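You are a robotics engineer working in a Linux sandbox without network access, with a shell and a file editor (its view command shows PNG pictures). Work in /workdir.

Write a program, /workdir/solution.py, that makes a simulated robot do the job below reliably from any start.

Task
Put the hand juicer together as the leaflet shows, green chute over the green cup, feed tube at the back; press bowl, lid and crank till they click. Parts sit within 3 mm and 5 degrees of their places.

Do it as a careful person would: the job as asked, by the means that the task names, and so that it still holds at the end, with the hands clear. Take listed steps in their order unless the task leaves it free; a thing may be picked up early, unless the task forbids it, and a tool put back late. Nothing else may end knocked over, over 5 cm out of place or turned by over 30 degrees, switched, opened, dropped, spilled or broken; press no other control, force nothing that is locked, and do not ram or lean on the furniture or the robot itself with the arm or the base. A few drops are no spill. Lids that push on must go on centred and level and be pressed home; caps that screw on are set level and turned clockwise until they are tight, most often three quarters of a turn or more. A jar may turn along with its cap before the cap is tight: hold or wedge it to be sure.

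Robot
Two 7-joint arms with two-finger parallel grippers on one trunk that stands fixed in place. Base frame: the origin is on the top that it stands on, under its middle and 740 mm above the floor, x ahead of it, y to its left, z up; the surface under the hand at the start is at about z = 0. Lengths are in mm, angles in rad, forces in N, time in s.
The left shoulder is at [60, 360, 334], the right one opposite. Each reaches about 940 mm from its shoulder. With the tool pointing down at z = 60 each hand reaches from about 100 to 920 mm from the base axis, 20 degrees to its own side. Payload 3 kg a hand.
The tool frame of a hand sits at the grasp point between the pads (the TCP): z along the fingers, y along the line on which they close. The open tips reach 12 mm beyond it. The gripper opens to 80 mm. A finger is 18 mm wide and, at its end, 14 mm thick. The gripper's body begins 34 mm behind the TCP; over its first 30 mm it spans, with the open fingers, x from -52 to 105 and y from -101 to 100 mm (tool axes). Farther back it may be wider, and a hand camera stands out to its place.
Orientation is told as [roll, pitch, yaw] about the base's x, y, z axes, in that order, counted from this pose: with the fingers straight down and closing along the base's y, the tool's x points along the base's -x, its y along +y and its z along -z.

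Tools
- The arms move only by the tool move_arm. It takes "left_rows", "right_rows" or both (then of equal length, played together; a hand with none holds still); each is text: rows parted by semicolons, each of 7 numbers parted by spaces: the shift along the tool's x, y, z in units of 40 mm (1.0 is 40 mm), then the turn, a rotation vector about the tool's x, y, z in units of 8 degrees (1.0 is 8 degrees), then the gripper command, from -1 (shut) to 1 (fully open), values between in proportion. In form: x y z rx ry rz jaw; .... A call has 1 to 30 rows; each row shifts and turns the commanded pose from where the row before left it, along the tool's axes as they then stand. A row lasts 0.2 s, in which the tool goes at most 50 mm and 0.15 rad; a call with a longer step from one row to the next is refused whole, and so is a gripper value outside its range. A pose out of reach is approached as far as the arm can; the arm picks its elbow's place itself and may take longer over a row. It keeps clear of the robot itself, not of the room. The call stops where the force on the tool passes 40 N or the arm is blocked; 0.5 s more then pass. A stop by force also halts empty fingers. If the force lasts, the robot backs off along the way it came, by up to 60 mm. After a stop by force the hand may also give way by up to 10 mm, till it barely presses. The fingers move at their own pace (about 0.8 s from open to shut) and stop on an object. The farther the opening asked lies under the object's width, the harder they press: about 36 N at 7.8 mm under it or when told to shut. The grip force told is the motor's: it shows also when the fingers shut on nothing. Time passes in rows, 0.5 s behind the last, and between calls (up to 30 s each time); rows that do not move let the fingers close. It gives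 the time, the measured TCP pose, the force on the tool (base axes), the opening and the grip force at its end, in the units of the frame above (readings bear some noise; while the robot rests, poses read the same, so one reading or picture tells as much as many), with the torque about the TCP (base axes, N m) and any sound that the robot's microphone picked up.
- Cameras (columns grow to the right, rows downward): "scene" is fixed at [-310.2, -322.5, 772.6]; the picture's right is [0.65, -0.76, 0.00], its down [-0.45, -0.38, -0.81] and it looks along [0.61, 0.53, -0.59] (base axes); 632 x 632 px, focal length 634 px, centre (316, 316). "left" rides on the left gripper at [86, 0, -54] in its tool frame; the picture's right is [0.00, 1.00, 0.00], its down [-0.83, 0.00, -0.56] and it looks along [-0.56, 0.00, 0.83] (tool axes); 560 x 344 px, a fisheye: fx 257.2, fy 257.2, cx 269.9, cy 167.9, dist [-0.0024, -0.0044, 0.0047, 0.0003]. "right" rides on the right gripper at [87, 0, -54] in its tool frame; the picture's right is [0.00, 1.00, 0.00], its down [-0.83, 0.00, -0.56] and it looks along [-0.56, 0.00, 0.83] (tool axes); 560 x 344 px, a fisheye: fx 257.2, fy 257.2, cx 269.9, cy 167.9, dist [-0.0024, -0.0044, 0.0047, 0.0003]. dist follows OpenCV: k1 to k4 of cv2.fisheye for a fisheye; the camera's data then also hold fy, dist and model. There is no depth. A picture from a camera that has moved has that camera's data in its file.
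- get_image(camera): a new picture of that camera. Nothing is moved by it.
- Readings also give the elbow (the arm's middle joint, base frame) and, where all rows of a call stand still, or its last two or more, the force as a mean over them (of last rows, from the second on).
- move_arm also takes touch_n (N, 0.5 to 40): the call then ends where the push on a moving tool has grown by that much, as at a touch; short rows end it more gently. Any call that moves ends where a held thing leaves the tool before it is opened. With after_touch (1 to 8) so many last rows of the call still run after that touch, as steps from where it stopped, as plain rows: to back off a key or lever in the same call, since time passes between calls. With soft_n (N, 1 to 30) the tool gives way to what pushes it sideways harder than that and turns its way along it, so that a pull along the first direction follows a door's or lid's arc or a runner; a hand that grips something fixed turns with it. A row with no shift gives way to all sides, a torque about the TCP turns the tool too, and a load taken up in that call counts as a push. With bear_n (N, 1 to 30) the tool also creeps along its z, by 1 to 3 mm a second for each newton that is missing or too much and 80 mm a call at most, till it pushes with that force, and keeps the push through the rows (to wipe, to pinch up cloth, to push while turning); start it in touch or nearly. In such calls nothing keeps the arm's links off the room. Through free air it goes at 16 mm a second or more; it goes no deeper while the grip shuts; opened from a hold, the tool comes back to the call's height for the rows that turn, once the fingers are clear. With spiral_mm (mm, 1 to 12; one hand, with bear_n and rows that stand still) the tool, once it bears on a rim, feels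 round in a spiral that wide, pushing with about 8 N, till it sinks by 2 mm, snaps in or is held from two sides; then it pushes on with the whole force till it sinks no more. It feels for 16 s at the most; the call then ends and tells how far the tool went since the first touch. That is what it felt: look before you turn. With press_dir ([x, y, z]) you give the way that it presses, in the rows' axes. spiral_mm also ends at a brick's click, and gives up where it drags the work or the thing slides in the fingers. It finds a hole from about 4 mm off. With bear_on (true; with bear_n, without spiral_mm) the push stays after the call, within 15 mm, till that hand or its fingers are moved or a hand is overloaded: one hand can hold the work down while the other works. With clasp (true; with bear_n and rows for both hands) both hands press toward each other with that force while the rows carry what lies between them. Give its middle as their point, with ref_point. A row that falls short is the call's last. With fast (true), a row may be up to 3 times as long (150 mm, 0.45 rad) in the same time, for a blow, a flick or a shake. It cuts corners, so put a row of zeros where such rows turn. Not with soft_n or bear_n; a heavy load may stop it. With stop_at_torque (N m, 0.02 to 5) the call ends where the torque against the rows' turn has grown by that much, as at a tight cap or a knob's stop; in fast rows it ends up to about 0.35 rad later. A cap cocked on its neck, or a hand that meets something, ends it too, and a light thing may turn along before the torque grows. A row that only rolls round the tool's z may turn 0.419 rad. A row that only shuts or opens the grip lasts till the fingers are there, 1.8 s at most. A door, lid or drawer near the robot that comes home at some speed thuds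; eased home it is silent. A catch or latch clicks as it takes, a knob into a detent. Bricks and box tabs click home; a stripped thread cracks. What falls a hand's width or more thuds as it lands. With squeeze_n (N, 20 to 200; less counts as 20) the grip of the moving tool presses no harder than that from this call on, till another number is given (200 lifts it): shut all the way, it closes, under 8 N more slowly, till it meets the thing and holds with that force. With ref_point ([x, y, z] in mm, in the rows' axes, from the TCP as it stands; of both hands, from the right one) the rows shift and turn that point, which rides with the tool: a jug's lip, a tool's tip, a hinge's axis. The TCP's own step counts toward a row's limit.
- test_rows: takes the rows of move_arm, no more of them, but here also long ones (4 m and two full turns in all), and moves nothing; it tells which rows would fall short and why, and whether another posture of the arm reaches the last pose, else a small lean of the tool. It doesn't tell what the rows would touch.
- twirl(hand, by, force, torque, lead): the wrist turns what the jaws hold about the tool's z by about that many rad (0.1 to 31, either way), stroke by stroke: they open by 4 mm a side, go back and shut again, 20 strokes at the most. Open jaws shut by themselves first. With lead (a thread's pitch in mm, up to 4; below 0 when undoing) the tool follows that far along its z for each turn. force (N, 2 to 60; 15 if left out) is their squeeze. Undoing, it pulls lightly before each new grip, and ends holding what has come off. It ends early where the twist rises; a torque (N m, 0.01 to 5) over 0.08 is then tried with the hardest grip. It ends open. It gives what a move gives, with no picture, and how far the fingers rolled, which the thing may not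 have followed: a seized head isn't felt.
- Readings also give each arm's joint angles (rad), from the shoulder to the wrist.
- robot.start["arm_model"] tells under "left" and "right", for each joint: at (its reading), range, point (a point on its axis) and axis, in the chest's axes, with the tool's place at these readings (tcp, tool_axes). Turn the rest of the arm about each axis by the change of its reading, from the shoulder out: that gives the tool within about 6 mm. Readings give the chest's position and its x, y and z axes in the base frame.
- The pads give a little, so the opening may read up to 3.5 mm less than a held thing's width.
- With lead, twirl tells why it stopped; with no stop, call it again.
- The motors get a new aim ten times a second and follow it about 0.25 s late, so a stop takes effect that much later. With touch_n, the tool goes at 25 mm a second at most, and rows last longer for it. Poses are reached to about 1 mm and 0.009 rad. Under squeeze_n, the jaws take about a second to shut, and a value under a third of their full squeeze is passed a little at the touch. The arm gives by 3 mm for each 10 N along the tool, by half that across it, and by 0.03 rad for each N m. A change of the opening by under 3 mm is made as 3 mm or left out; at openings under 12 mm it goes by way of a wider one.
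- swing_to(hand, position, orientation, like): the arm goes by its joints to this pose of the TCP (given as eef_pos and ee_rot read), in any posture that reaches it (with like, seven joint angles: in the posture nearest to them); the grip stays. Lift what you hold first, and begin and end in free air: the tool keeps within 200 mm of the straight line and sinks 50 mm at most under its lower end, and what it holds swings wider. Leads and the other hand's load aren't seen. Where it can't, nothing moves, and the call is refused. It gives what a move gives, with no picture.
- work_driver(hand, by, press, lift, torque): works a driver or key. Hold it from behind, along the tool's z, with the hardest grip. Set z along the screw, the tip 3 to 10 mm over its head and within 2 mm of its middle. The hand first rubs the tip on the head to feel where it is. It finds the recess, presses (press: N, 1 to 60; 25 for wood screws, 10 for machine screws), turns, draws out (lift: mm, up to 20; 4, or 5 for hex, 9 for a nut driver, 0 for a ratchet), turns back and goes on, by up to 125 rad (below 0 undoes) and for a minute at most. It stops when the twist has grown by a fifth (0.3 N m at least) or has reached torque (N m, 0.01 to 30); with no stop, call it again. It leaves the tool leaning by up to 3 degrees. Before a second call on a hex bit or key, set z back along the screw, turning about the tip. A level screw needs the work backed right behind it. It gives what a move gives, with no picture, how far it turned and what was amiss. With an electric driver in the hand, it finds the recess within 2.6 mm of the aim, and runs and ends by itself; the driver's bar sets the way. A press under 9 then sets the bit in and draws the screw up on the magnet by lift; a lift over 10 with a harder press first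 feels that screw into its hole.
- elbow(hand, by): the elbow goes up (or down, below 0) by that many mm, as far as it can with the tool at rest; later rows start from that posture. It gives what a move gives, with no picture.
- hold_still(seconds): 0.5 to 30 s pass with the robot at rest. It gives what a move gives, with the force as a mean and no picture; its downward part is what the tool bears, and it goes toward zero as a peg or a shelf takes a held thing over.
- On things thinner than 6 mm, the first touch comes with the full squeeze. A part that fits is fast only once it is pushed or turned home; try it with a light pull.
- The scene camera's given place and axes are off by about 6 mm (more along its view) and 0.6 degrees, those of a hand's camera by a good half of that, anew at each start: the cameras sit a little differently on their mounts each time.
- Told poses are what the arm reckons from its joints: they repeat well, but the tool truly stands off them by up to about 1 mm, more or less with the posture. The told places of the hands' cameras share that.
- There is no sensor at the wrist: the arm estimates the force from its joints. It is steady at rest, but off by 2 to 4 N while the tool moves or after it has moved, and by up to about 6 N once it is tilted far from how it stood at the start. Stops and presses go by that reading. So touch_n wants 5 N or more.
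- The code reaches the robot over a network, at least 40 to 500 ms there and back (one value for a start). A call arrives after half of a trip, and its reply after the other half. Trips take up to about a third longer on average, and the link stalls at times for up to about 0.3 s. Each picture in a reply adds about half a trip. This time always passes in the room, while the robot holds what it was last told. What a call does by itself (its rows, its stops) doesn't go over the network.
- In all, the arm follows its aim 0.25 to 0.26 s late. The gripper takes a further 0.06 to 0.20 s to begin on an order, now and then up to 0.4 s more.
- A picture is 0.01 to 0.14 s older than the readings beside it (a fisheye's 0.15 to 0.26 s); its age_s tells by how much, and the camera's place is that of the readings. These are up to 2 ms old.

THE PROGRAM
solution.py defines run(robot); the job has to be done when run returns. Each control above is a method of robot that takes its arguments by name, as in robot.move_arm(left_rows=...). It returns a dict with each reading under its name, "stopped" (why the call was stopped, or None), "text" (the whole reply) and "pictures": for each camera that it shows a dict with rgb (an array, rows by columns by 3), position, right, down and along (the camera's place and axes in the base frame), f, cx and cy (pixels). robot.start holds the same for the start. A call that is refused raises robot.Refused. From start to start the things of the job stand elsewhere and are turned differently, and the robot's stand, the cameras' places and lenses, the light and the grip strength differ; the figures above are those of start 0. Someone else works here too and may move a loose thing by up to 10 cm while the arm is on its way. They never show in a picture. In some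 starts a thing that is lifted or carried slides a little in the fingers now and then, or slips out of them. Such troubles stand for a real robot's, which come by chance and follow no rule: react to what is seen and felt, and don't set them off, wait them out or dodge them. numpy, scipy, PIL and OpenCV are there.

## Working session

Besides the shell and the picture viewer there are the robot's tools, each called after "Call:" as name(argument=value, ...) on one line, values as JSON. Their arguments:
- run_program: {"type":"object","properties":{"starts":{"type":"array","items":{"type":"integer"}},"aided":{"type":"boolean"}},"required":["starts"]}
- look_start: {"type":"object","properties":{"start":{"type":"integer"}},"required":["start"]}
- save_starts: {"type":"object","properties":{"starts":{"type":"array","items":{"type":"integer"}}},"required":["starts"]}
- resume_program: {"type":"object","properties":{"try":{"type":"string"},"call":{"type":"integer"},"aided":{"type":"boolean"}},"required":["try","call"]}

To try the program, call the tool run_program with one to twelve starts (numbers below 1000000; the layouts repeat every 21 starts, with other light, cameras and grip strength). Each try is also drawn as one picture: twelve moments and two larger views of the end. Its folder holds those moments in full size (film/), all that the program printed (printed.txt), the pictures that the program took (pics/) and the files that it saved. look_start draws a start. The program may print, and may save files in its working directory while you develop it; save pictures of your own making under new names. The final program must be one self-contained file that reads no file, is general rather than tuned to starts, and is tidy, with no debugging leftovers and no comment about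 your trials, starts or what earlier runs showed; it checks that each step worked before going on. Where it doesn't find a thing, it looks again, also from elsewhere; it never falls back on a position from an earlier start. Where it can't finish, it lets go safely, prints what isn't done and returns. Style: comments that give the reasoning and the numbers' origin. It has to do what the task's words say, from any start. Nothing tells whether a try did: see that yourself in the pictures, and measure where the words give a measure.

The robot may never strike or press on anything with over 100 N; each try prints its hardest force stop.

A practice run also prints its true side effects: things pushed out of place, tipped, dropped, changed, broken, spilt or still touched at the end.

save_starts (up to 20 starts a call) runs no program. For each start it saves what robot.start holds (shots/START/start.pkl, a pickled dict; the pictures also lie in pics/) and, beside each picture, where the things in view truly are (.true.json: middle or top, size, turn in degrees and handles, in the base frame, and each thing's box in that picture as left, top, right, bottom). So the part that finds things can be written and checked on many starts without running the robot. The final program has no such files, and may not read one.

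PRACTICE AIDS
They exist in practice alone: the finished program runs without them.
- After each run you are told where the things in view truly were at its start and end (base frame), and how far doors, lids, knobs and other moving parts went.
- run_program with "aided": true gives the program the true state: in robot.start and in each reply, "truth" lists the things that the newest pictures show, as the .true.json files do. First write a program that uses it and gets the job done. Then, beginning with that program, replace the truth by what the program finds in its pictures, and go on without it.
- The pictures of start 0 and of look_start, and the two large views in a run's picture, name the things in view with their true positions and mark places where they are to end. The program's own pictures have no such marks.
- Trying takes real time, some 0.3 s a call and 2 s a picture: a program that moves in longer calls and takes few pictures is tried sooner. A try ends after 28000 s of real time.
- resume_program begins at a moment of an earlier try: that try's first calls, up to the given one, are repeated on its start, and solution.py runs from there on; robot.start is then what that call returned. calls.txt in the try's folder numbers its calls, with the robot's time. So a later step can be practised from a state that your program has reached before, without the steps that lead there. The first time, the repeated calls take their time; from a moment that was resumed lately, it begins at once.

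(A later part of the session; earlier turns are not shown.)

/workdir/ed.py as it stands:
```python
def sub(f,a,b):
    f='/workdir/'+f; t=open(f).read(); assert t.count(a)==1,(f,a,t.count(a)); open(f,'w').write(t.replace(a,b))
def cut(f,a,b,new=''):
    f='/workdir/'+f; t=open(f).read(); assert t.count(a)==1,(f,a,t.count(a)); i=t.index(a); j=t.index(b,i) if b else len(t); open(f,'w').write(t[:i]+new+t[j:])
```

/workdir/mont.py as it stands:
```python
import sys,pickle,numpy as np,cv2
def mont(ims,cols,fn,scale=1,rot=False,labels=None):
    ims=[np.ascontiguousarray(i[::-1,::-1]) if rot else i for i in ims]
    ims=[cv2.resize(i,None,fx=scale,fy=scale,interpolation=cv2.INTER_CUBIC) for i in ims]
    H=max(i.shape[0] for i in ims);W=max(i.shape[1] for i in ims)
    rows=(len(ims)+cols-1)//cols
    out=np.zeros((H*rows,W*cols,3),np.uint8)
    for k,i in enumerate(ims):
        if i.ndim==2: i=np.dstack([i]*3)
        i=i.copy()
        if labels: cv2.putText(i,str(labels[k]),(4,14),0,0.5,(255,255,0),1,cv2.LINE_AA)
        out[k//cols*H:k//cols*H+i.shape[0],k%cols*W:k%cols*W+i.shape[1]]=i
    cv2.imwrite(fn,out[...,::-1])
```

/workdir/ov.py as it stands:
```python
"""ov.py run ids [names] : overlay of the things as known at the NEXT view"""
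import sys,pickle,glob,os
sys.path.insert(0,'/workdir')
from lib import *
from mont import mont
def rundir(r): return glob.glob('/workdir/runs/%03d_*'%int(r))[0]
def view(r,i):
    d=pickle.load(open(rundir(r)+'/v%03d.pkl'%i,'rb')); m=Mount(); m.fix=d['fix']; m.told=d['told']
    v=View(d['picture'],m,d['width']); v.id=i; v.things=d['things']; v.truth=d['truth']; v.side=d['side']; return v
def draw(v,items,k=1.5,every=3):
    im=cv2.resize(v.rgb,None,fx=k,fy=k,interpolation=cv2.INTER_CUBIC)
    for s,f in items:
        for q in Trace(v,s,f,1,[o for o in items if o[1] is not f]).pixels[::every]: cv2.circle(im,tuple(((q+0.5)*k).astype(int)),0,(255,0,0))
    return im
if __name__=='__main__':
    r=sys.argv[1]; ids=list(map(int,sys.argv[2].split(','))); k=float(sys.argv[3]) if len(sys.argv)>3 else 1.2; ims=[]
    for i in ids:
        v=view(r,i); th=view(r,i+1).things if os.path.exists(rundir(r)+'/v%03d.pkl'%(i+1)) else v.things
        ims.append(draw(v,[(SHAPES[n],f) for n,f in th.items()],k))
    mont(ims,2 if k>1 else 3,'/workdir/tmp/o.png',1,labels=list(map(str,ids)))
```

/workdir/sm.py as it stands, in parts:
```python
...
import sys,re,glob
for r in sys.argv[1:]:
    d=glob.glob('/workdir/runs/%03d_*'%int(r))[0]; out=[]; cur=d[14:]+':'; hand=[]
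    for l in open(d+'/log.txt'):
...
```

Call:
run_program(starts=[0,9,6], aided=true)

```text
start 0: the program ran to its end; ended at 688 s after 349 calls; force stops 1, the hardest at 40 N; side effects: none; picture: runs/019_start0/film.png
truly, at the start (base frame, mm): juicer stand middle [348.0, 175.0, 58.0], turned -90.0 degrees; clear juice cup middle [305.0, -2.0, 26.0], turned -87.0 degrees; green pulp cup middle [560.0, -84.0, 26.0], turned -16.0 degrees; pip sieve middle [117.0, 126.0, 9.0], turned 28.0 degrees; orange sealing ring middle [478.0, 215.0, 20.0], turned -90.0 degrees; green wiper cage middle [215.0, 345.0, 26.0], turned 159.0 degrees; steel strainer middle [148.0, 245.0, 31.0], turned 5.0 degrees; brown auger middle [205.0, 27.0, 48.0], turned 101.0 degrees; white thrust washer middle [478.0, 140.0, 20.0], turned -90.0 degrees; green pusher middle [361.0, -93.0, 16.0], turned -68.0 degrees; juicing bowl middle [523.0, 485.0, 23.0], turned -97.0 degrees; juicer lid middle [375.0, 440.0, 26.0], turned -115.0 degrees; crank middle [431.0, 99.0, 14.0], turned -70.0 degrees; leaflet middle [642.0, 175.0, 133.0], turned -90.0 degrees; blue draining board middle [478.0, 100.0, 14.0], turned -90.0 degrees; large white ring middle [458.0, -178.0, 20.0], turned -90.0 degrees
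truly, at the end (base frame, mm): juicer stand middle [348.0, 175.0, 58.0], turned -90.0 degrees; clear juice cup middle [348.0, 262.0, 38.0], turned 48.0 degrees; green pulp cup middle [350.0, 89.0, 38.0], turned 33.0 degrees; pip sieve middle [348.0, 261.0, 63.0], turned 73.0 degrees; green wiper cage middle [347.0, 176.0, 116.0], turned 178.0 degrees; steel strainer middle [347.0, 175.0, 121.0], turned 125.0 degrees; brown auger middle [348.0, 175.0, 146.0], turned 68.0 degrees; green pusher middle [375.0, 174.0, 176.0], turned -159.0 degrees; juicing bowl middle [348.0, 173.0, 109.0], turned -89.0 degrees; juicer lid middle [348.0, 175.0, 152.0], turned -90.0 degrees; crank middle [143.0, 35.0, 9.0], turned -10.0 degrees; leaflet middle [642.0, -450.0, 133.0], turned -90.0 degrees; swivel spout middle [473.0, -489.0, 45.0], turned 180.0 degrees
Trying again, as the crank doesn't sit in its place.
Trying again, as the crank wasn't where it had been.
Trying again, as there is no way to take the crank.
Trying again, as there is no way to take the crank.
Trying again, as there is no way to take the crank.
Trying again, as there is no way to take the crank.
Not done: the crank isn't in its place.

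start 9: the program ran to its end; ended at 377 s after 192 calls; force stops 0; side effects: none; picture: runs/019_start9/film.png
truly, at the start (base frame, mm): juicer stand middle [319.0, 65.0, 58.0], turned -89.0 degrees; clear juice cup middle [292.0, -132.0, 26.0], turned -78.0 degrees; green pulp cup middle [416.0, -202.0, 26.0], turned -97.0 degrees; pip sieve middle [143.0, -251.0, 9.0], turned 92.0 degrees; orange sealing ring middle [480.0, 121.0, 20.0], turned -90.0 degrees; green wiper cage middle [116.0, 205.0, 26.0], turned -81.0 degrees; steel strainer middle [365.0, 370.0, 31.0], turned 20.0 degrees; brown auger middle [123.0, -49.0, 48.0], turned -67.0 degrees; white thrust washer middle [481.0, 46.0, 20.0], turned -90.0 degrees; green pusher middle [533.0, -219.0, 16.0], turned 177.0 degrees; juicing bowl middle [343.0, 256.0, 23.0], turned 175.0 degrees; juicer lid middle [146.0, 85.0, 26.0], turned -2.0 degrees; crank middle [465.0, 12.0, 18.0], turned -3.0 degrees; leaflet middle [643.0, 62.0, 133.0], turned -88.0 degrees; leaflet middle [642.0, -550.0, 133.0], turned -90.0 degrees; large white ring middle [458.0, -342.0, 20.0], turned -90.0 degrees
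truly, at the end (base frame, mm): juicer stand middle [263.0, 74.0, 58.0], turned -84.0 degrees; clear juice cup middle [293.0, -132.0, 26.0], turned -78.0 degrees; green pulp cup middle [416.0, -202.0, 26.0], turned -97.0 degrees; pip sieve middle [143.0, -251.0, 9.0], turned 92.0 degrees; orange sealing ring middle [480.0, 121.0, 20.0], turned -90.0 degrees; green wiper cage middle [116.0, 205.0, 26.0], turned -81.0 degrees; steel strainer middle [365.0, 370.0, 31.0], turned 20.0 degrees; brown auger middle [123.0, -49.0, 48.0], turned -67.0 degrees; white thrust washer middle [481.0, 46.0, 20.0], turned -90.0 degrees; green pusher middle [533.0, -219.0, 16.0], turned 177.0 degrees; juicing bowl middle [343.0, 256.0, 23.0], turned 175.0 degrees; juicer lid middle [146.0, 85.0, 26.0], turned -2.0 degrees; crank middle [385.0, -119.0, 9.0], turned 138.0 degrees; large white ring middle [458.0, -342.0, 20.0], turned -90.0 degrees; leaflet middle [642.0, -550.0, 133.0], turned -90.0 degrees; small white ring middle [393.0, -342.0, 20.0], turned -90.0 degrees
Trying again, as the stand isn't where it was.
Trying again, as the stand isn't where it was.
Trying again, as the stand isn't where it was.
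Trying again, as the stand isn't where it was.
Trying again, as the stand isn't where it was.
Trying again, as the stand isn't where it was.
Not done: the clear cup isn't in its place.

start 6: the program ran to its end; ended at 103 s after 54 calls; force stops 0; side effects: none; picture: runs/019_start6/film.png
truly, at the start (base frame, mm): juicer stand middle [287.0, 402.0, 58.0], turned -18.0 degrees; clear juice cup middle [355.0, 206.0, 26.0], turned 64.0 degrees; green pulp cup middle [390.0, 104.0, 26.0], turned -78.0 degrees; pip sieve middle [92.0, 144.0, 9.0], turned -38.0 degrees; orange sealing ring middle [493.0, 413.0, 20.0], turned -92.0 degrees; green wiper cage middle [184.0, 605.0, 26.0], turned -56.0 degrees; steel strainer middle [284.0, 551.0, 31.0], turned 177.0 degrees; brown auger middle [203.0, 225.0, 48.0], turned 59.0 degrees; white thrust washer middle [490.0, 338.0, 20.0], turned -92.0 degrees; green pusher middle [522.0, 89.0, 16.0], turned 94.0 degrees; juicing bowl middle [491.0, 654.0, 23.0], turned -179.0 degrees; juicer lid middle [349.0, 690.0, 26.0], turned -96.0 degrees; crank middle [486.0, 227.0, 39.0], turned -92.0 degrees; white cartridge middle [341.0, 810.0, 44.0], turned -90.0 degrees; black cartridge middle [441.0, 810.0, 44.0], turned -90.0 degrees; large white ring middle [458.0, 22.0, 20.0], turned -90.0 degrees
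truly, at the end (base frame, mm): juicer stand middle [287.0, 402.0, 58.0], turned -18.0 degrees; clear juice cup middle [355.0, 206.0, 26.0], turned 64.0 degrees; green pulp cup middle [390.0, 104.0, 26.0], turned -78.0 degrees; pip sieve middle [92.0, 144.0, 9.0], turned -38.0 degrees; orange sealing ring middle [493.0, 413.0, 20.0], turned -92.0 degrees; green wiper cage middle [184.0, 605.0, 26.0], turned -56.0 degrees; steel strainer middle [284.0, 551.0, 31.0], turned 177.0 degrees; brown auger middle [203.0, 225.0, 48.0], turned 59.0 degrees; white thrust washer middle [490.0, 338.0, 20.0], turned -92.0 degrees; green pusher middle [522.0, 89.0, 16.0], turned 94.0 degrees; juicing bowl middle [491.0, 654.0, 23.0], turned -179.0 degrees; juicer lid middle [349.0, 690.0, 26.0], turned -96.0 degrees; crank middle [486.0, 227.0, 39.0], turned -92.0 degrees; swivel spout middle [473.0, -289.0, 45.0], turned 180.0 degrees; valve shroud middle [428.0, -445.0, 23.0], turned -90.0 degrees; leaflet middle [642.0, -250.0, 133.0], turned -90.0 degrees
Left for later, as there is no way to take the sieve.
Left for later, as there is no way to take the clear cup.
Trying again, as there is no way to take the clear cup.
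Trying again, as there is no way to take the clear cup.
Trying again, as there is no way to take the clear cup.
Trying again, as there is no way to take the clear cup.
Trying again, as there is no way to take the clear cup.
Trying again, as there is no way to take the clear cup.
Not done: the clear cup isn't in its place.
```

```bash
cd /workdir; ls runs | tail -3; python3 sm.py $(ls runs | tail -3 | cut -c1-3)
```

```text
019_start0
019_start6
019_start9
019_start9: [crank to 434 -123 11]R1 0.2/0.4 SLID[18](0.49>0.58 -2.3 -0.1 4.3 / -0.0 0.8 2.6) | clear c#71 R 0.3/0.3 locate[22]0.10 locate[22]0.11 !!the stand isn't where it was R 0.3/0.3 locate[26]0.10 locate[26]0.09 !!the stand isn't where it was R 0.3/0.3 locate[30]0.11 locate[30]0.09 !!the stand isn't where it was R 0.3/0.3 locate[34]0.09 locate[34]0.11 !!the stand isn't where it was R 0.3/0.3 locate[38]0.10 locate[38]0.10 !!the stand isn't where it was R 0.3/0.3 locate[42]0.09 locate[42]0.10 !!the stand isn't where it was !!the clear cup isn't in its place {end t376 real 491}
019_start9: [crank to 434 -123 11]R1 0.2/0.4 SLID[18](0.49>0.58 -2.3 -0.1 4.3 / -0.0 0.8 2.6) | clear c#71 R 0.3/0.3 locate[22]0.10 locate[22]0.11 !!the stand isn't where it was R 0.3/0.3 locate[26]0.10 locate[26]0.09 !!the stand isn't where it was R 0.3/0.3 locate[30]0.11 locate[30]0.09 !!the stand isn't where it was R 0.3/0.3 locate[34]0.09 locate[34]0.11 !!the stand isn't where it was R 0.3/0.3 locate[38]0.10 locate[38]0.10 !!the stand isn't where it was R 0.3/0.3 locate[42]0.09 locate[42]0.10 !!the stand isn't where it was !!the clear cup isn't in its place {end t376 real 491}
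019_start9: [crank to 434 -123 11]R1 0.2/0.4 SLID[18](0.49>0.58 -2.3 -0.1 4.3 / -0.0 0.8 2.6) | clear c#71 R 0.3/0.3 locate[22]0.10 locate[22]0.11 !!the stand isn't where it was R 0.3/0.3 locate[26]0.10 locate[26]0.09 !!the stand isn't where it was R 0.3/0.3 locate[30]0.11 locate[30]0.09 !!the stand isn't where it was R 0.3/0.3 locate[34]0.09 locate[34]0.11 !!the stand isn't where it was R 0.3/0.3 locate[38]0.10 locate[38]0.10 !!the stand isn't where it was R 0.3/0.3 locate[42]0.09 locate[42]0.10 !!the stand isn't where it was !!the clear cup isn't in its place {end t376 real 491}
```

```bash
cd /workdir; python3 - <<'E'
from ed import *
sub('sm.py',"for r in sys.argv[1:]:\n    d=glob.glob('/workdir/runs/%03d_*'%int(r))[0];","for d in [d for r in sys.argv[1:] for d in sorted(glob.glob('/workdir/runs/%03d_start%s'%(int(r.split(':')[0]),(r+':*').split(':')[1])))]:\n   ")
sub('ov.py',"glob.glob('/workdir/runs/%03d_*'%int(r))[0]","glob.glob('/workdir/runs/%03d_start%s'%(int(str(r).split(':')[0]),(str(r)+':*').split(':')[1]))[0]")
E
python3 sm.py 19:0 19:6; echo; sed -n '/== crank/,$p' runs/019_start0/log.txt | cut -c1-220; head -30 runs/019_start6/log.txt | cut -c1-200; sed -n 16,30p runs/019_start9/log.txt | cut -c1-200
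```

```text
019_start0: found sieve 112 128 0 err -4.9 1.9 0.3 found crank 440 149 22 err -4.9 0.9 1.8 [crank to 469 286 11]L1 0.3/0.7 SLID[18](0.47>0.62 2.7 -0.0 -4.4 / 0.0 -8.0 -1.4) [washer to 225 113 0]R 0.0/0.0 m0.32(v21) <#90 25.9 stopped in row 2 (right hand): the force on the tool passed its limit at 40 N (the readings are from after the stop)  []> | clear c#94 R 0.0/0.0 | green c#113 R 0.0/0.0 | sieve#132 R 0.3/0.3 | ring#150 R 0.3/0.3 | bowl#168 L 0.0/0.0 snap | cage#195 R 0.6/0.6 SLID[46](0.23>0.38 -4.3 0.4 -0.3 / 0.0 -0.9 -0.3) | straine#213 t t t R 0.6/0.5 | auger#234 R 0.0/0.0 | washer#252 R 0.0/0.0 | lid#270 L 0.3/0.3 snap | pusher#296 R 0.0/0.0 | crank#314 L 0.4/1.2 spiral#331 <#332 37.7  thud, thud []> check[71]0.34 !!the crank doesn't sit in its place MISS[133.0, -244.5, -196.5, 80.0] R 0.0/0.0 m0.10(v72) !!the crank wasn't where it had been {no plan} !!there is no way to take the crank {no plan} !!there is no way to take the crank {no plan} !!there is no way to take the crank {no plan} !!there is no way to take the crank !!the crank isn't in its place {end t688 real 853}
019_start6: !!there is no way to take the sieve !!there is no way to take the clear cup | clear c#53 {no plan} !!there is no way to take the clear cup {no plan} !!there is no way to take the clear cup {no plan} !!there is no way to take the clear cup {no plan} !!there is no way to take the clear cup {no plan} !!there is no way to take the clear cup {no plan} !!there is no way to take the clear cup !!the clear cup isn't in its place {end t103 real 184}

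== crank call 314 t597 real 717
  plan crank left grip 0 cost 4.1 lean 0.37 1.20 to 347 176 176
    sight confirm crank [68] merit 0.52 score 0.66 at 469.9 292.0 7.6 step 0.9 1.5 -3.9 err -0.8 0.4 -1.2
      #321 t616 l {'touch_n': 6.0} pos 449.9 380.3 56.3 F 0.1 0.1 1.3 w 38.5   []
    sight confirm crank [68, 69] merit 0.49 score 0.59 at 470.6 292.0 7.8 step 0.3 -0.1 0.8 err -0.6 0.3 -0.4
      #324 t620 l {'touch_n': 6.0} pos 450.9 380.5 16.9 F 0.7 1.4 0.2 w 38.5   []
      #325 t621 l {'squeeze_n': 200} pos 450.8 380.6 17.0 F 0.7 1.4 0.3 w 20.7   []
    fit in_hand [70] score 0.48 shown 0.91 step -0.1 0.5 0.1 / 0.0 0.3 1.5
    fit in_hand [70] score 0.52 shown 0.91 step -1.4 0.3 1.6 / -0.0 -3.5 1.1
    held err 3.0 -2.9 0.7 y-2.8 stand err -1.2 0.8 0.3 y-0.2
    fit locate_juicer [70] score 0.65 shown 0.13 step 1.2 -1.6 2.0 / 0.1 -0.0 0.5
      #330 t638 l {'touch_n': 6.0} pos 354.4 100.3 244.4 F 3.4 -0.3 -1.8 w 20.7 stopped in row 2 (left hand): TOUCH  []
      #331 t647 l {'bear_n': 8, 'spiral_mm': 3} pos 355.7 96.9 193.7 F 2.5 0.2 -0.3 w 20.7 stopped in row 5 (left hand): it sank and bears again, or is held from two sides  []
      #332 t648 l {} pos 355.7 96.9 193.7 F 2.5 0.4 -1.0 w 37.7  thud, thud []
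    fit locate_juicer [71] score 0.68 shown 0.05 step 0.3 0.5 2.6 / 0.1 0.0 -1.0
    fit check [71] score 0.34 shown 0.95 step 1.6 0.1 1.5 / -1.4 0.2 -5.1
  !! the crank doesn't sit in its place
    TRUE miss 133.0 -244.5 -196.5 y80.0 stand err -2.3 -0.7 2.6 y-0.7
  plan crank right grip 0 cost 1.5 lean 0.02 0.00 to 345 174 178
    sight confirm crank [72] merit 0.10 score 0.21 at 340.4 172.2 175.5 step -5.9 0.7 -2.8 err 236.9 130.2 198.0 y-82.5
  !! the crank wasn't where it had been
  no plan
  !! there is no way to take the crank
  no plan
  !! there is no way to take the crank
  no plan
  !! there is no way to take the crank
  no plan
  !! there is no way to take the crank
  !! the crank isn't in its place
end t688 real 853
    fit calibrate [''] score 0.94 shown 1.00 step 1.2 -2.8 1.0 / 0.0 -0.0 -0.1
    fit calibrate [''] score 0.92 shown 1.00 step 2.2 0.9 -4.7 / -0.0 0.1 0.2
  found stand 287 401 0 err 0.1 -0.7 0.3 y-0.5
  found clear cup 354 205 -0 err -0.8 -0.5 -0.3
  found green cup 389 102 -0 err -1.1 -1.7 -0.3
  found sieve 90 144 0 err -1.6 -0.4 0.1
  found ring 492 412 18 err -0.9 -1.5 0.3
  found bowl 493 653 -2 err 0.1 -0.7 -1.8 y0.8
  found cage 185 604 -1 err 0.8 -1.0 -0.7
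  found strainer 284 550 -0 err 0.1 -1.1 -0.6
  found auger 201 224 0 err -1.7 -0.9 -0.5
  found washer 489 337 20 err -1.0 -1.2 2.1
  found lid 350 690 -1 err 1.1 -0.4 -0.9 y0.3
  found pusher 521 89 1 err -0.7 -0.5 1.5
  found crank 488 268 12 err 0.4 0.6 4.5 y0.7
  !! there is no way to take the sieve
  !! there is no way to take the clear cup
== clear cup call 53 t68 real 138
  no plan
  !! there is no way to take the clear cup
  no plan
  !! there is no way to take the clear cup
  no plan
  !! there is no way to take the clear cup
  no plan
  !! there is no way to take the clear cup
  no plan
  !! there is no way to take the clear cup
  no plan
  !! there is no way to take the clear cup
  plan crank right grip 1 cost 2.4 lean 0.18 0.38 to 434 -123 11
    sight confirm crank [16] merit 0.42 score 0.71 at 424.7 -18.8 17.6 step 0.2 0.9 0.7 err 1.2 -1.2 0.8
      #59 t127 r {'touch_n': 6.0} pos 424.5 -10.5 63.9 F 1.0 0.2 0.0 w 30.2   []
    sight confirm crank [16, 17] merit 0.43 score 0.70 at 424.6 -18.6 15.9 step -0.3 0.4 -0.2 err 0.9 -0.9 0.6
      #62 t133 r {'touch_n': 6.0} pos 424.1 -11.2 22.9 F 0.7 0.4 1.3 w 30.2 stopped in row 2 (right hand): TOUCH  []
      #63 t134 r {'squeeze_n': 200} pos 424.1 -11.3 23.0 F 0.9 0.6 1.2 w 14.6   []
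    fit in_hand [18] score 0.49 shown 0.66 step 1.1 -0.2 1.3 / -0.0 0.4 2.9
    fit in_hand [18] score 0.58 shown 0.63 step -2.3 -0.1 4.3 / -0.0 0.8 2.6
    held err -1.4 1.1 -1.7 stand err 56.3 -10.8 -1.4 y-4.9
      #67 t145 r {'touch_n': 6.0} pos 431.2 -126.7 24.6 F 0.9 0.4 1.3 w 14.6 stopped in row 2 (right hand): TOUCH  []
    sight confirm crank [19] merit 0.38 score 0.66 at 437.3 -119.9 9.5 step 3.4 0.9 -3.5 err 1.4 1.8 1.7
== clear cup call 71 t149 real 241
  plan clear cup right grip 0 cost 2.0 lean 0.30 0.30 to 318 149 10
    sight confirm clear cup [20] merit 0.54 score 0.75 at 291.6 -132.1 0.0 step -0.1 1.8 -0.8 err -0.4 -0.1 -0.1
      #77 t172 r {'touch_n': 6.0} pos 292.2 -132.2 87.0 F 0.7 0.1 1.1 w 69.4   []
```

```bash
cd /workdir && ls && wc -l src/*
```

```text
__pycache__
build.py
data.py
devjob.py
devlib.py
dv.py
ed.py
lib.py
mont.py
ov.py
par.sh
pics
runs
rz.py
shots
sm.py
solution.py
src
start0
tmp
vis.py
  100 src/a_head.py
  206 src/b_shapes.py
   72 src/c_models.py
  282 src/d_view.py
  135 src/e_find.py
  182 src/f_arm.py
  137 src/g_room.py
  127 src/h_plan.py
  388 src/i_job.py
 1629 total
```

```bash
cd /workdir && cat src/a_head* src/b_shapes* src/c_models*
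```

```text
"""Puts the hand juicer together in the leaflet's order.

Every part is a small model of tubes and boxes. The models' edges are fitted to the hand cameras'
pictures, which gives the parts' poses on the table, in the fingers and on the juicer, and corrects
the cameras' mounts. Each part is then taken with a grasp that is clear of its surroundings at both
ends, lowered by feel, and checked in a picture before the next one is fetched.

Lengths are in mm, angles in rad, forces in N. A pose is a 4 x 4 matrix.
"""
import copy
import itertools
from functools import cache, cached_property

import cv2
import numpy as np
from scipy import ndimage
from scipy.spatial.transform import Rotation

UP = np.array([0.0, 0.0, 1.0])
HANDS = ("left", "right")


# ---------------------------------------------------------------------------------------------
# Poses

def pose(place=(0, 0, 0), turn=(0, 0, 0)):
    """A pose from a place and a rotation vector."""
    result = np.eye(4)
    result[:3, :3] = cv2.Rodrigues(np.array(turn, float))[0]
    result[:3, 3] = place
    return result


def yawed(angle, place=(0, 0, 0)):
    return pose(place, (0, 0, angle))


def inverse(frame):
    return np.linalg.inv(frame)


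def apply(frame, points):
    """Points given in a frame (or in each of many frames), told in that frame's parent."""
    turned = np.asarray(points, float) @ np.swapaxes(frame[..., :3, :3], -1, -2)
    return turned + (frame[:3, 3] if frame.ndim == 2 else frame[..., None, :3, 3])


def shifted(frame, by):
    """The same pose moved along the base's axes."""
    result = frame.copy()
    result[..., :3, 3] += by
    return result


def rotvec(frame):
    return Rotation.from_matrix(frame[..., :3, :3]).as_rotvec()


def yaw_of(frame):
    return np.arctan2(frame[1, 0] - frame[0, 1], frame[0, 0] + frame[1, 1])


def tilt_of(frame):
    return np.arccos(np.clip(frame[..., 2, 2], -1, 1))


def wrap(angle):
    return (angle + np.pi) % (2 * np.pi) - np.pi


def length(vectors):
    return np.sqrt(np.einsum("...i,...i", vectors, vectors))


def unit(vectors):
    return vectors / (length(vectors)[..., None] + 1e-9)


def heading(angle):
    return np.stack([np.cos(angle), np.sin(angle), np.zeros_like(angle, float)], -1)


def spread(low, high, step):
    """Evenly spaced values from low to high, no farther apart than step."""
    return np.linspace(low, high, int(np.ceil(abs(high - low) / step)) + 1)


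def lattice(*axes):
    return np.stack(np.meshgrid(*axes, indexing="ij"), -1).reshape(-1, len(axes))


# The tool with its fingers straight down, closing along the base's y.
FINGERS_DOWN = pose(turn=(0, np.pi, 0))


def tool_at(place, yaw, pitch=0.0):
    """A tool pose. Its camera is behind it, seen along yaw, and a positive pitch lifts the camera."""
    return yawed(yaw, place) @ pose(turn=(0, pitch, 0)) @ FINGERS_DOWN


# ---------------------------------------------------------------------------------------------
# Shapes

# Edges are sampled this far apart: about 4 px at the nearest that the hand cameras get.
EDGE_STEP = 1.6
# Solids are shrunk by this much when sight lines are tested, so that they don't hide their own edges.
SKIN = 0.25
# So many edge points are enough to pick a shape out of a picture.
SKETCH_POINTS = 90


def slab(start, way, low, high):
    """The stretch of the lines start + t * way, t in 0..1, that lies between low and high."""
    way = np.where(np.abs(way) < 1e-9, 1e-9, way)
    first, second = (low - start) / way, (high - start) / way
    return np.maximum(np.minimum(first, second), 0), np.minimum(np.maximum(first, second), 1)


class Tube:
    """A cylinder or cone about its frame's z, hollow if bore (the inner radius) is given."""

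    def __init__(self, colour, radius, foot, top, bore=0.0, top_radius=None, frame=None):
        self.colour, self.foot, self.top, self.bore = colour, foot, top, bore
        self.radii = np.array([radius, top_radius or radius], float)
        self.frame = np.eye(4) if frame is None else frame

    def circles(self):
        """(radius, height, side of the wall, side of the end face) of each circular edge."""
        outer = [(self.radii[0], self.foot, 1, -1), (self.radii[1], self.top, 1, 1)]
        inner = [(self.bore, self.foot, -1, -1), (self.bore, self.top, -1, 1)]
        return outer + (inner if self.bore else [])

    def edges(self):
        """Points, tangents and the normals of the two faces that meet there."""
        for radius, height, wall, end in self.circles():
            out = heading(spread(0, 2 * np.pi, min(EDGE_STEP / radius, 0.4))[1:])
            yield radius * out + height * UP, np.cross(UP, out), wall * out, end * UP + 0 * out

    def flanks(self, eye):
        """Points and tangents of the two lines along which the wall turns away from the eye."""
        heights = spread(self.foot, self.top, EDGE_STEP)[1:-1]
        slope = (self.radii[1] - self.radii[0]) / (self.top - self.foot)
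        share = (self.radii[0] + slope * (eye[2] - self.foot)) / (np.hypot(eye[0], eye[1]) + 1e-9)
        if abs(share) < 1:
            radii = self.radii[0] + slope * (heights - self.foot)
            for side in (-1, 1):
                out = heading(np.arctan2(eye[1], eye[0]) + side * np.arccos(share))
                points = radii[:, None] * out + heights[:, None] * UP
                yield points, unit(UP + slope * out) + 0 * points

    def spine(self):
        """Points along the axis, each twice: with the radius there, and with its negative."""
        heights = spread(self.foot, self.top, EDGE_STEP)[1:-1]
        radii = np.interp(heights, (self.foot, self.top), self.radii)
        return [(*apply(self.frame, height * UP), *self.frame[:3, 2], side * radius)
                for side in (-1, 1) for height, radius in zip(heights, radii)]

    def blocks(self, points, eye, skin):
        """Which of the sight lines from the points to the eye pass through this solid."""
        way = eye - points
        enter, leave = slab(points[:, 2], way[:, 2], self.foot + skin, self.top - skin)
        flat, along = points[:, :2], way[:, :2]
        nearest = np.clip(-(flat * along).sum(1) / ((along ** 2).sum(1) + 1e-9), enter, leave)
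        steps = np.stack([enter, nearest, leave])
        radii = length(flat + steps[..., None] * along)
        walls = np.interp(points[:, 2] + steps * way[:, 2], (self.foot, self.top), self.radii)
        return (enter < leave) & (radii < walls - skin).any(0) & (radii.max(0) > self.bore + skin * np.sign(self.bore))

    def surface(self, step):
        """Points and normals on the wall and the end faces."""
        rings = [(np.interp(z, (self.foot, self.top), self.radii), z, 1, 0)
                 for z in spread(self.foot, self.top, step / 2)[1::2]]
        for radius, height, end in ((self.radii[0], self.foot, -1), (self.radii[1], self.top, 1)):
            rings += [(r, height, 0, end) for r in spread(self.bore, radius, step / 2)[1::2]]
        for radius, height, wall, end in rings:
            out = heading(spread(0, 2 * np.pi, min(step / radius, 1.0))[1:])
            yield radius * out + height * UP, wall * out + end * UP


class Box:
    def __init__(self, colour, xs, ys, zs, frame=None):
        self.colour = colour
        self.limits = np.array([xs, ys, zs], float)
        self.frame = np.eye(4) if frame is None else frame

    def edges(self):
        axes = np.eye(3)
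        for along, sides in itertools.product(range(3), itertools.product((0, 1), repeat=2)):
            others = [(along + 1) % 3, (along + 2) % 3]
            points = spread(*self.limits[along], EDGE_STEP)[1:-1, None] * axes[along]
            points[:, others] = self.limits[others, sides]
            normals = [(2 * side - 1) * axes[other] + 0 * points for other, side in zip(others, sides)]
            yield points, axes[along] + 0 * points, *normals

    def flanks(self, eye):
        return ()

    def spine(self):
        return ()

    def blocks(self, points, eye, skin):
        enter, leave = slab(points, eye - points, self.limits[:, 0] + skin, self.limits[:, 1] - skin)
        return enter.max(1) < leave.min(1)

    def surface(self, step):
        for axis, side in itertools.product(range(3), (0, 1)):
            points = lattice(*[[limits[side]] if k == axis else spread(*limits, step / 2)[1::2]
                               for k, limits in enumerate(self.limits)])
            yield points, (2 * side - 1) * np.eye(3)[axis] + 0 * points


class Shape:
    """A rigid thing made of solids."""

    def __init__(self, *solids):
        self.solids = solids
        self.inverses = [inverse(solid.frame) for solid in solids]
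        self.sharp = [np.vstack(column) for column in zip(*map(self.open_edges, solids))]
        patches = [(apply(solid.frame, points), normals @ solid.frame[:3, :3].T, [solid.colour] * len(points))
                   for solid in solids for points, normals in solid.surface(6)]
        self.skin, self.normals, self.colours = (np.concatenate(column) for column in zip(*patches))
        self.points = np.vstack([self.skin, self.sharp[0][::3]])
        self.low, self.high = self.points.min(0), self.points.max(0)
        self.middle = (self.low + self.high) / 2
        self.reach = length(self.points - self.middle).max()
        spine = np.array([row for solid in solids for row in solid.spine()], np.float32).reshape(-1, 7)
        stride = (len(self.sharp[0]) + len(spine)) // SKETCH_POINTS + 1
        self.sparse = [np.float32(column[::stride]) for column in self.sharp]
        self.spine = spine[stride // 2::stride]
        # Each colour gets as many samples, however small its patch: the green chute tells the bowl best.
        random, palette = np.random.default_rng(0), np.unique(self.colours)
        self.swatches = np.concatenate([random.choice(np.flatnonzero(self.colours == colour), 24) for colour in palette])

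    def cloud(self, step):
        """Points all over the shape, no farther apart than step."""
        faces = [apply(solid.frame, points) for solid in self.solids for points, _ in solid.surface(step)]
        return np.vstack([*faces, self.sharp[0][::int(step / EDGE_STEP)]])

    def open_edges(self, solid):
        """A solid's edges, but for the seams where another one of its colour carries a face on."""
        points, *vectors = (np.vstack(column) for column in zip(*solid.edges()))
        points = apply(solid.frame, points)
        tangents, first, second = (vector @ solid.frame[:3, :3].T for vector in vectors)

        def buried(offset):
            places = points + 0.3 * offset
            return np.any([other.blocks(apply(into, places), apply(into, places + 0.001), 0)
                           for other, into in zip(self.solids, self.inverses) if other.colour == solid.colour], 0)

        seam = (buried(first - 0.35 * second) | buried(second - 0.35 * first)) & ~buried(first + second)
        return [column[~seam] for column in (points, tangents, first, second)]

    def hides(self, points, eye, skin=SKIN):
        """Which points (in this shape's frame) it hides from the eye. Clear plastic hides too, since
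        it bends what is seen through it."""
        hidden = np.zeros(len(points), bool)
        for solid, into in zip(self.solids, self.inverses):
            hidden |= solid.blocks(apply(into, points), apply(into, eye), skin)
        return hidden

    def outline(self, eye):
        """Points and tangents of the edges that show from the eye, and which lie against the background."""
        points, tangents, first, second = self.sharp
        sight = eye - points
        facing = ((first * sight).sum(1) > 0).astype(int) + ((second * sight).sum(1) > 0)
        pieces = [(points[facing > 0], tangents[facing > 0], facing[facing > 0] == 1)]
        for solid, into in zip(self.solids, self.inverses):
            for line, along in solid.flanks(apply(into, eye)):
                pieces.append((apply(solid.frame, line), along @ solid.frame[:3, :3].T, np.ones(len(line), bool)))
        points, tangents, against = (np.concatenate(column) for column in zip(*pieces))
        shows = ~self.hides(points, eye)
        return points[shows], tangents[shows], against[shows]

    def sketch(self, eyes):
        """A thinned outline from each of many eyes, blind to what hides what: points, tangents, weights."""
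        points, tangents, first, second = self.sparse
        facing = sum((eyes @ normals.T > (normals * points).sum(1)).astype(int) for normals in (first, second))
        centres, axes, radii = self.spine[:, :3], self.spine[:, 3:6], self.spine[:, 6:]
        sideways = np.cross(axes, unit(eyes[:, None] - centres))
        return (np.hstack([np.broadcast_to(points, (len(eyes), *points.shape)), centres + radii * unit(sideways)]),
                np.vstack([tangents, axes]), np.hstack([np.float32([0, 1, 0.6])[facing], length(sideways)]))


def joined(members):
    """One shape of many, each given with its pose."""
    solids = []
    for shape, frame in members:
        for solid in map(copy.copy, shape.solids):
            solid.frame = frame @ solid.frame
            solids.append(solid)
    return Shape(*solids)


class Wire:
    """Broken lines that always show as edges."""

    def __init__(self, *lines):
        stretches = [(start, end - start) for line in np.array(lines) for start, end in zip(line, line[1:])]
        shares = np.linspace(0.1, 0.9, 12)[:, None]
        self.points = np.vstack([start + shares * way for start, way in stretches])
        self.tangents = np.vstack([unit(way) + 0 * shares for _, way in stretches])

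    def outline(self, eye):
        return self.points, self.tangents, np.ones(len(self.points), bool)


# ---------------------------------------------------------------------------------------------
# The juicer

# All sizes are measured on the parts. Each frame lies at the middle of the part's foot, and on the
# finished juicer all are turned like the stand's: x toward PULP, y toward the back.
CUP_REACH = 86.0
TUBE_OFFSET = 27.3
KNOB_REACH = 76.5


def cup(colour):
    return Shape(Tube(colour, 24.2, 0, 51.8, bore=24.0, top_radius=27.1), Tube(colour, 24.4, 0, 3))


COLUMN = [Tube("cream", 40.2, 12, 79.7, top_radius=36.1), Tube("cream", 36.1, 79.7, 82, top_radius=34.7),
          Tube("steel", 11, 82, 96.2), Tube("steel", 11, 96.2, 98, top_radius=9.5),
          Tube("steel", 5, 98, 114.7), Tube("steel", 5, 114.7, 116, top_radius=3.5)]
PLATE = [Box("cream", (-97.7, 97.7), (-52, 52), (0, 12)), Box("cream", (-125, 125), (-24.7, 24.7), (0, 12)),
         *[Tube("cream", 27.3, 0, 12, frame=pose((x, y, 0))) for x in (-97.7, 97.7) for y in (-24.7, 24.7)],
         Tube("green", 31, 12, 12.5, bore=25.5, frame=pose((CUP_REACH, 0, 0))),
         Tube("steel", 31, 12, 12.5, bore=25.5, frame=pose((-CUP_REACH, 0, 0)))]
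BOWL = [Tube("clear", 42, 0, 46.3, bore=39), Tube("clear", 40, 0, 3.7, bore=11.6)]
OUTLETS = [Box("green", (41.8, 73.9), (-13, 13), (1.5, 5.2)), Box("green", (41.8, 73.9), (10.2, 13), (1.5, 16.1)),
           Box("green", (41.8, 73.9), (-13, -10.2), (1.5, 16.1)),
           Tube("steel", 5.3, 42, 69.8, frame=pose((0, 0, 7.5), (0, -np.pi / 2, 0)))]
LID = [Tube("cream", 45.7, 0, 31.9, bore=42.5), Tube("cream", 43, 28, 31.9, bore=6.3)]
KNOB = [Tube("black", radius, foot, top, top_radius=top_radius, frame=pose((KNOB_REACH, 0, 0)))
        for radius, foot, top, top_radius in ((7.8, 29.2, 43, 11), (11, 43, 55.2, 11), (11, 55.2, 63, 7))]

SHAPES = {
    "stand": Shape(*PLATE, *COLUMN),
    "clear cup": cup("clear"),
    "green cup": cup("green"),
    "sieve": Shape(Tube("steel", 28.5, 10.2, 17.7, bore=19.7), Tube("steel", 21, 0, 10.2, bore=19.7),
                   Tube("steel", 20, 0, 4)),
    "ring": Shape(Tube("orange", 23.8, 0, 3.8, bore=11.6)),
    "bowl": Shape(*BOWL, *OUTLETS),
    # The cage's six thin bars are left out, so that its turn needn't be known.
    "cage": Shape(Tube("green", 37.8, 0, 7.1, bore=34.1), Tube("green", 37.8, 40.7, 52, bore=34.1)),
    "strainer": Shape(Tube("black", 29, 51.8, 61.2, bore=25.5), Tube("mesh", 25.3, 0, 51.8, top_radius=27.5)),
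    "auger": Shape(Tube("brown", 19.3, 0, 48.7, top_radius=19.5), Tube("steel", 6, 48.7, 74.3),
                   Tube("steel", 4, 74.3, 94.5)),
    "washer": Shape(Tube("white", 14, 0, 4.3, bore=6.6)),
    "lid": Shape(*LID, Tube("cream", 18.5, 31.9, 51.4, bore=15.4, frame=pose((0, TUBE_OFFSET, 0)))),
    "pusher": Shape(Tube("green", 18.3, 18, 30), Tube("green", 18.3, 30, 32.1, top_radius=16.5),
                    Tube("green", 14.4, 1.4, 18)),
    "crank": Shape(Tube("steel", 7.3, 0, 30.9), Box("steel", (0, 83.5), (-6, 6), (24, 29.2)), *KNOB),
}
# The things that aren't round, each with a round piece by which it is first spotted.
CORES = {"stand": Shape(*COLUMN), "bowl": Shape(*BOWL), "lid": Shape(*LID), "crank": Shape(*KNOB)}

# Middle and spread of each colour, as logarithms of brightness, red / green and blue / green.
TONES = {
    "black": ((3.8, 0.1, -0.17), (0.8, 0.2, 0.3)), "brown": ((4.0, 0.34, -0.43), (0.7, 0.18, 0.3)),
    "clear": ((4.95, 0.07, -0.2), (0.4, 0.13, 0.18)), "cream": ((5.25, 0.04, -0.12), (0.35, 0.1, 0.14)),
    "green": ((4.3, -0.38, -0.7), (0.9, 0.27, 0.36)), "orange": ((4.75, 0.57, -0.84), (0.55, 0.24, 0.34)),
    "steel": ((4.9, 0.05, -0.12), (0.8, 0.15, 0.2)), "mesh": ((3.5, 0.17, -0.26), (0.9, 0.18, 0.25)),
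    "white": ((5.3, -0.03, -0.02), (0.35, 0.1, 0.12)),
}

# Where the parts' feet end up in the stand's frame, in the leaflet's order.
SEATS = {
    "clear cup": (-CUP_REACH, 0, 12), "green cup": (CUP_REACH, 0, 12), "sieve": (-CUP_REACH, 0, 54),
    "ring": (0, 0, 82), "bowl": (0, 0, 86), "cage": (0, 0, 90), "strainer": (0, 0, 90), "auger": (0, 0, 98),
    "washer": (0, 0, 148), "lid": (0, 0, 126), "pusher": (0, TUBE_OFFSET, 160), "crank": (0, 0, 174),
}
# Till they are pressed, these rest so much higher.
PROUD = {"bowl": 1.3, "lid": 2.2, "crank": 1.7}
# These have no guide that centres them.
UNGUIDED = ("clear cup", "green cup", "sieve")
```

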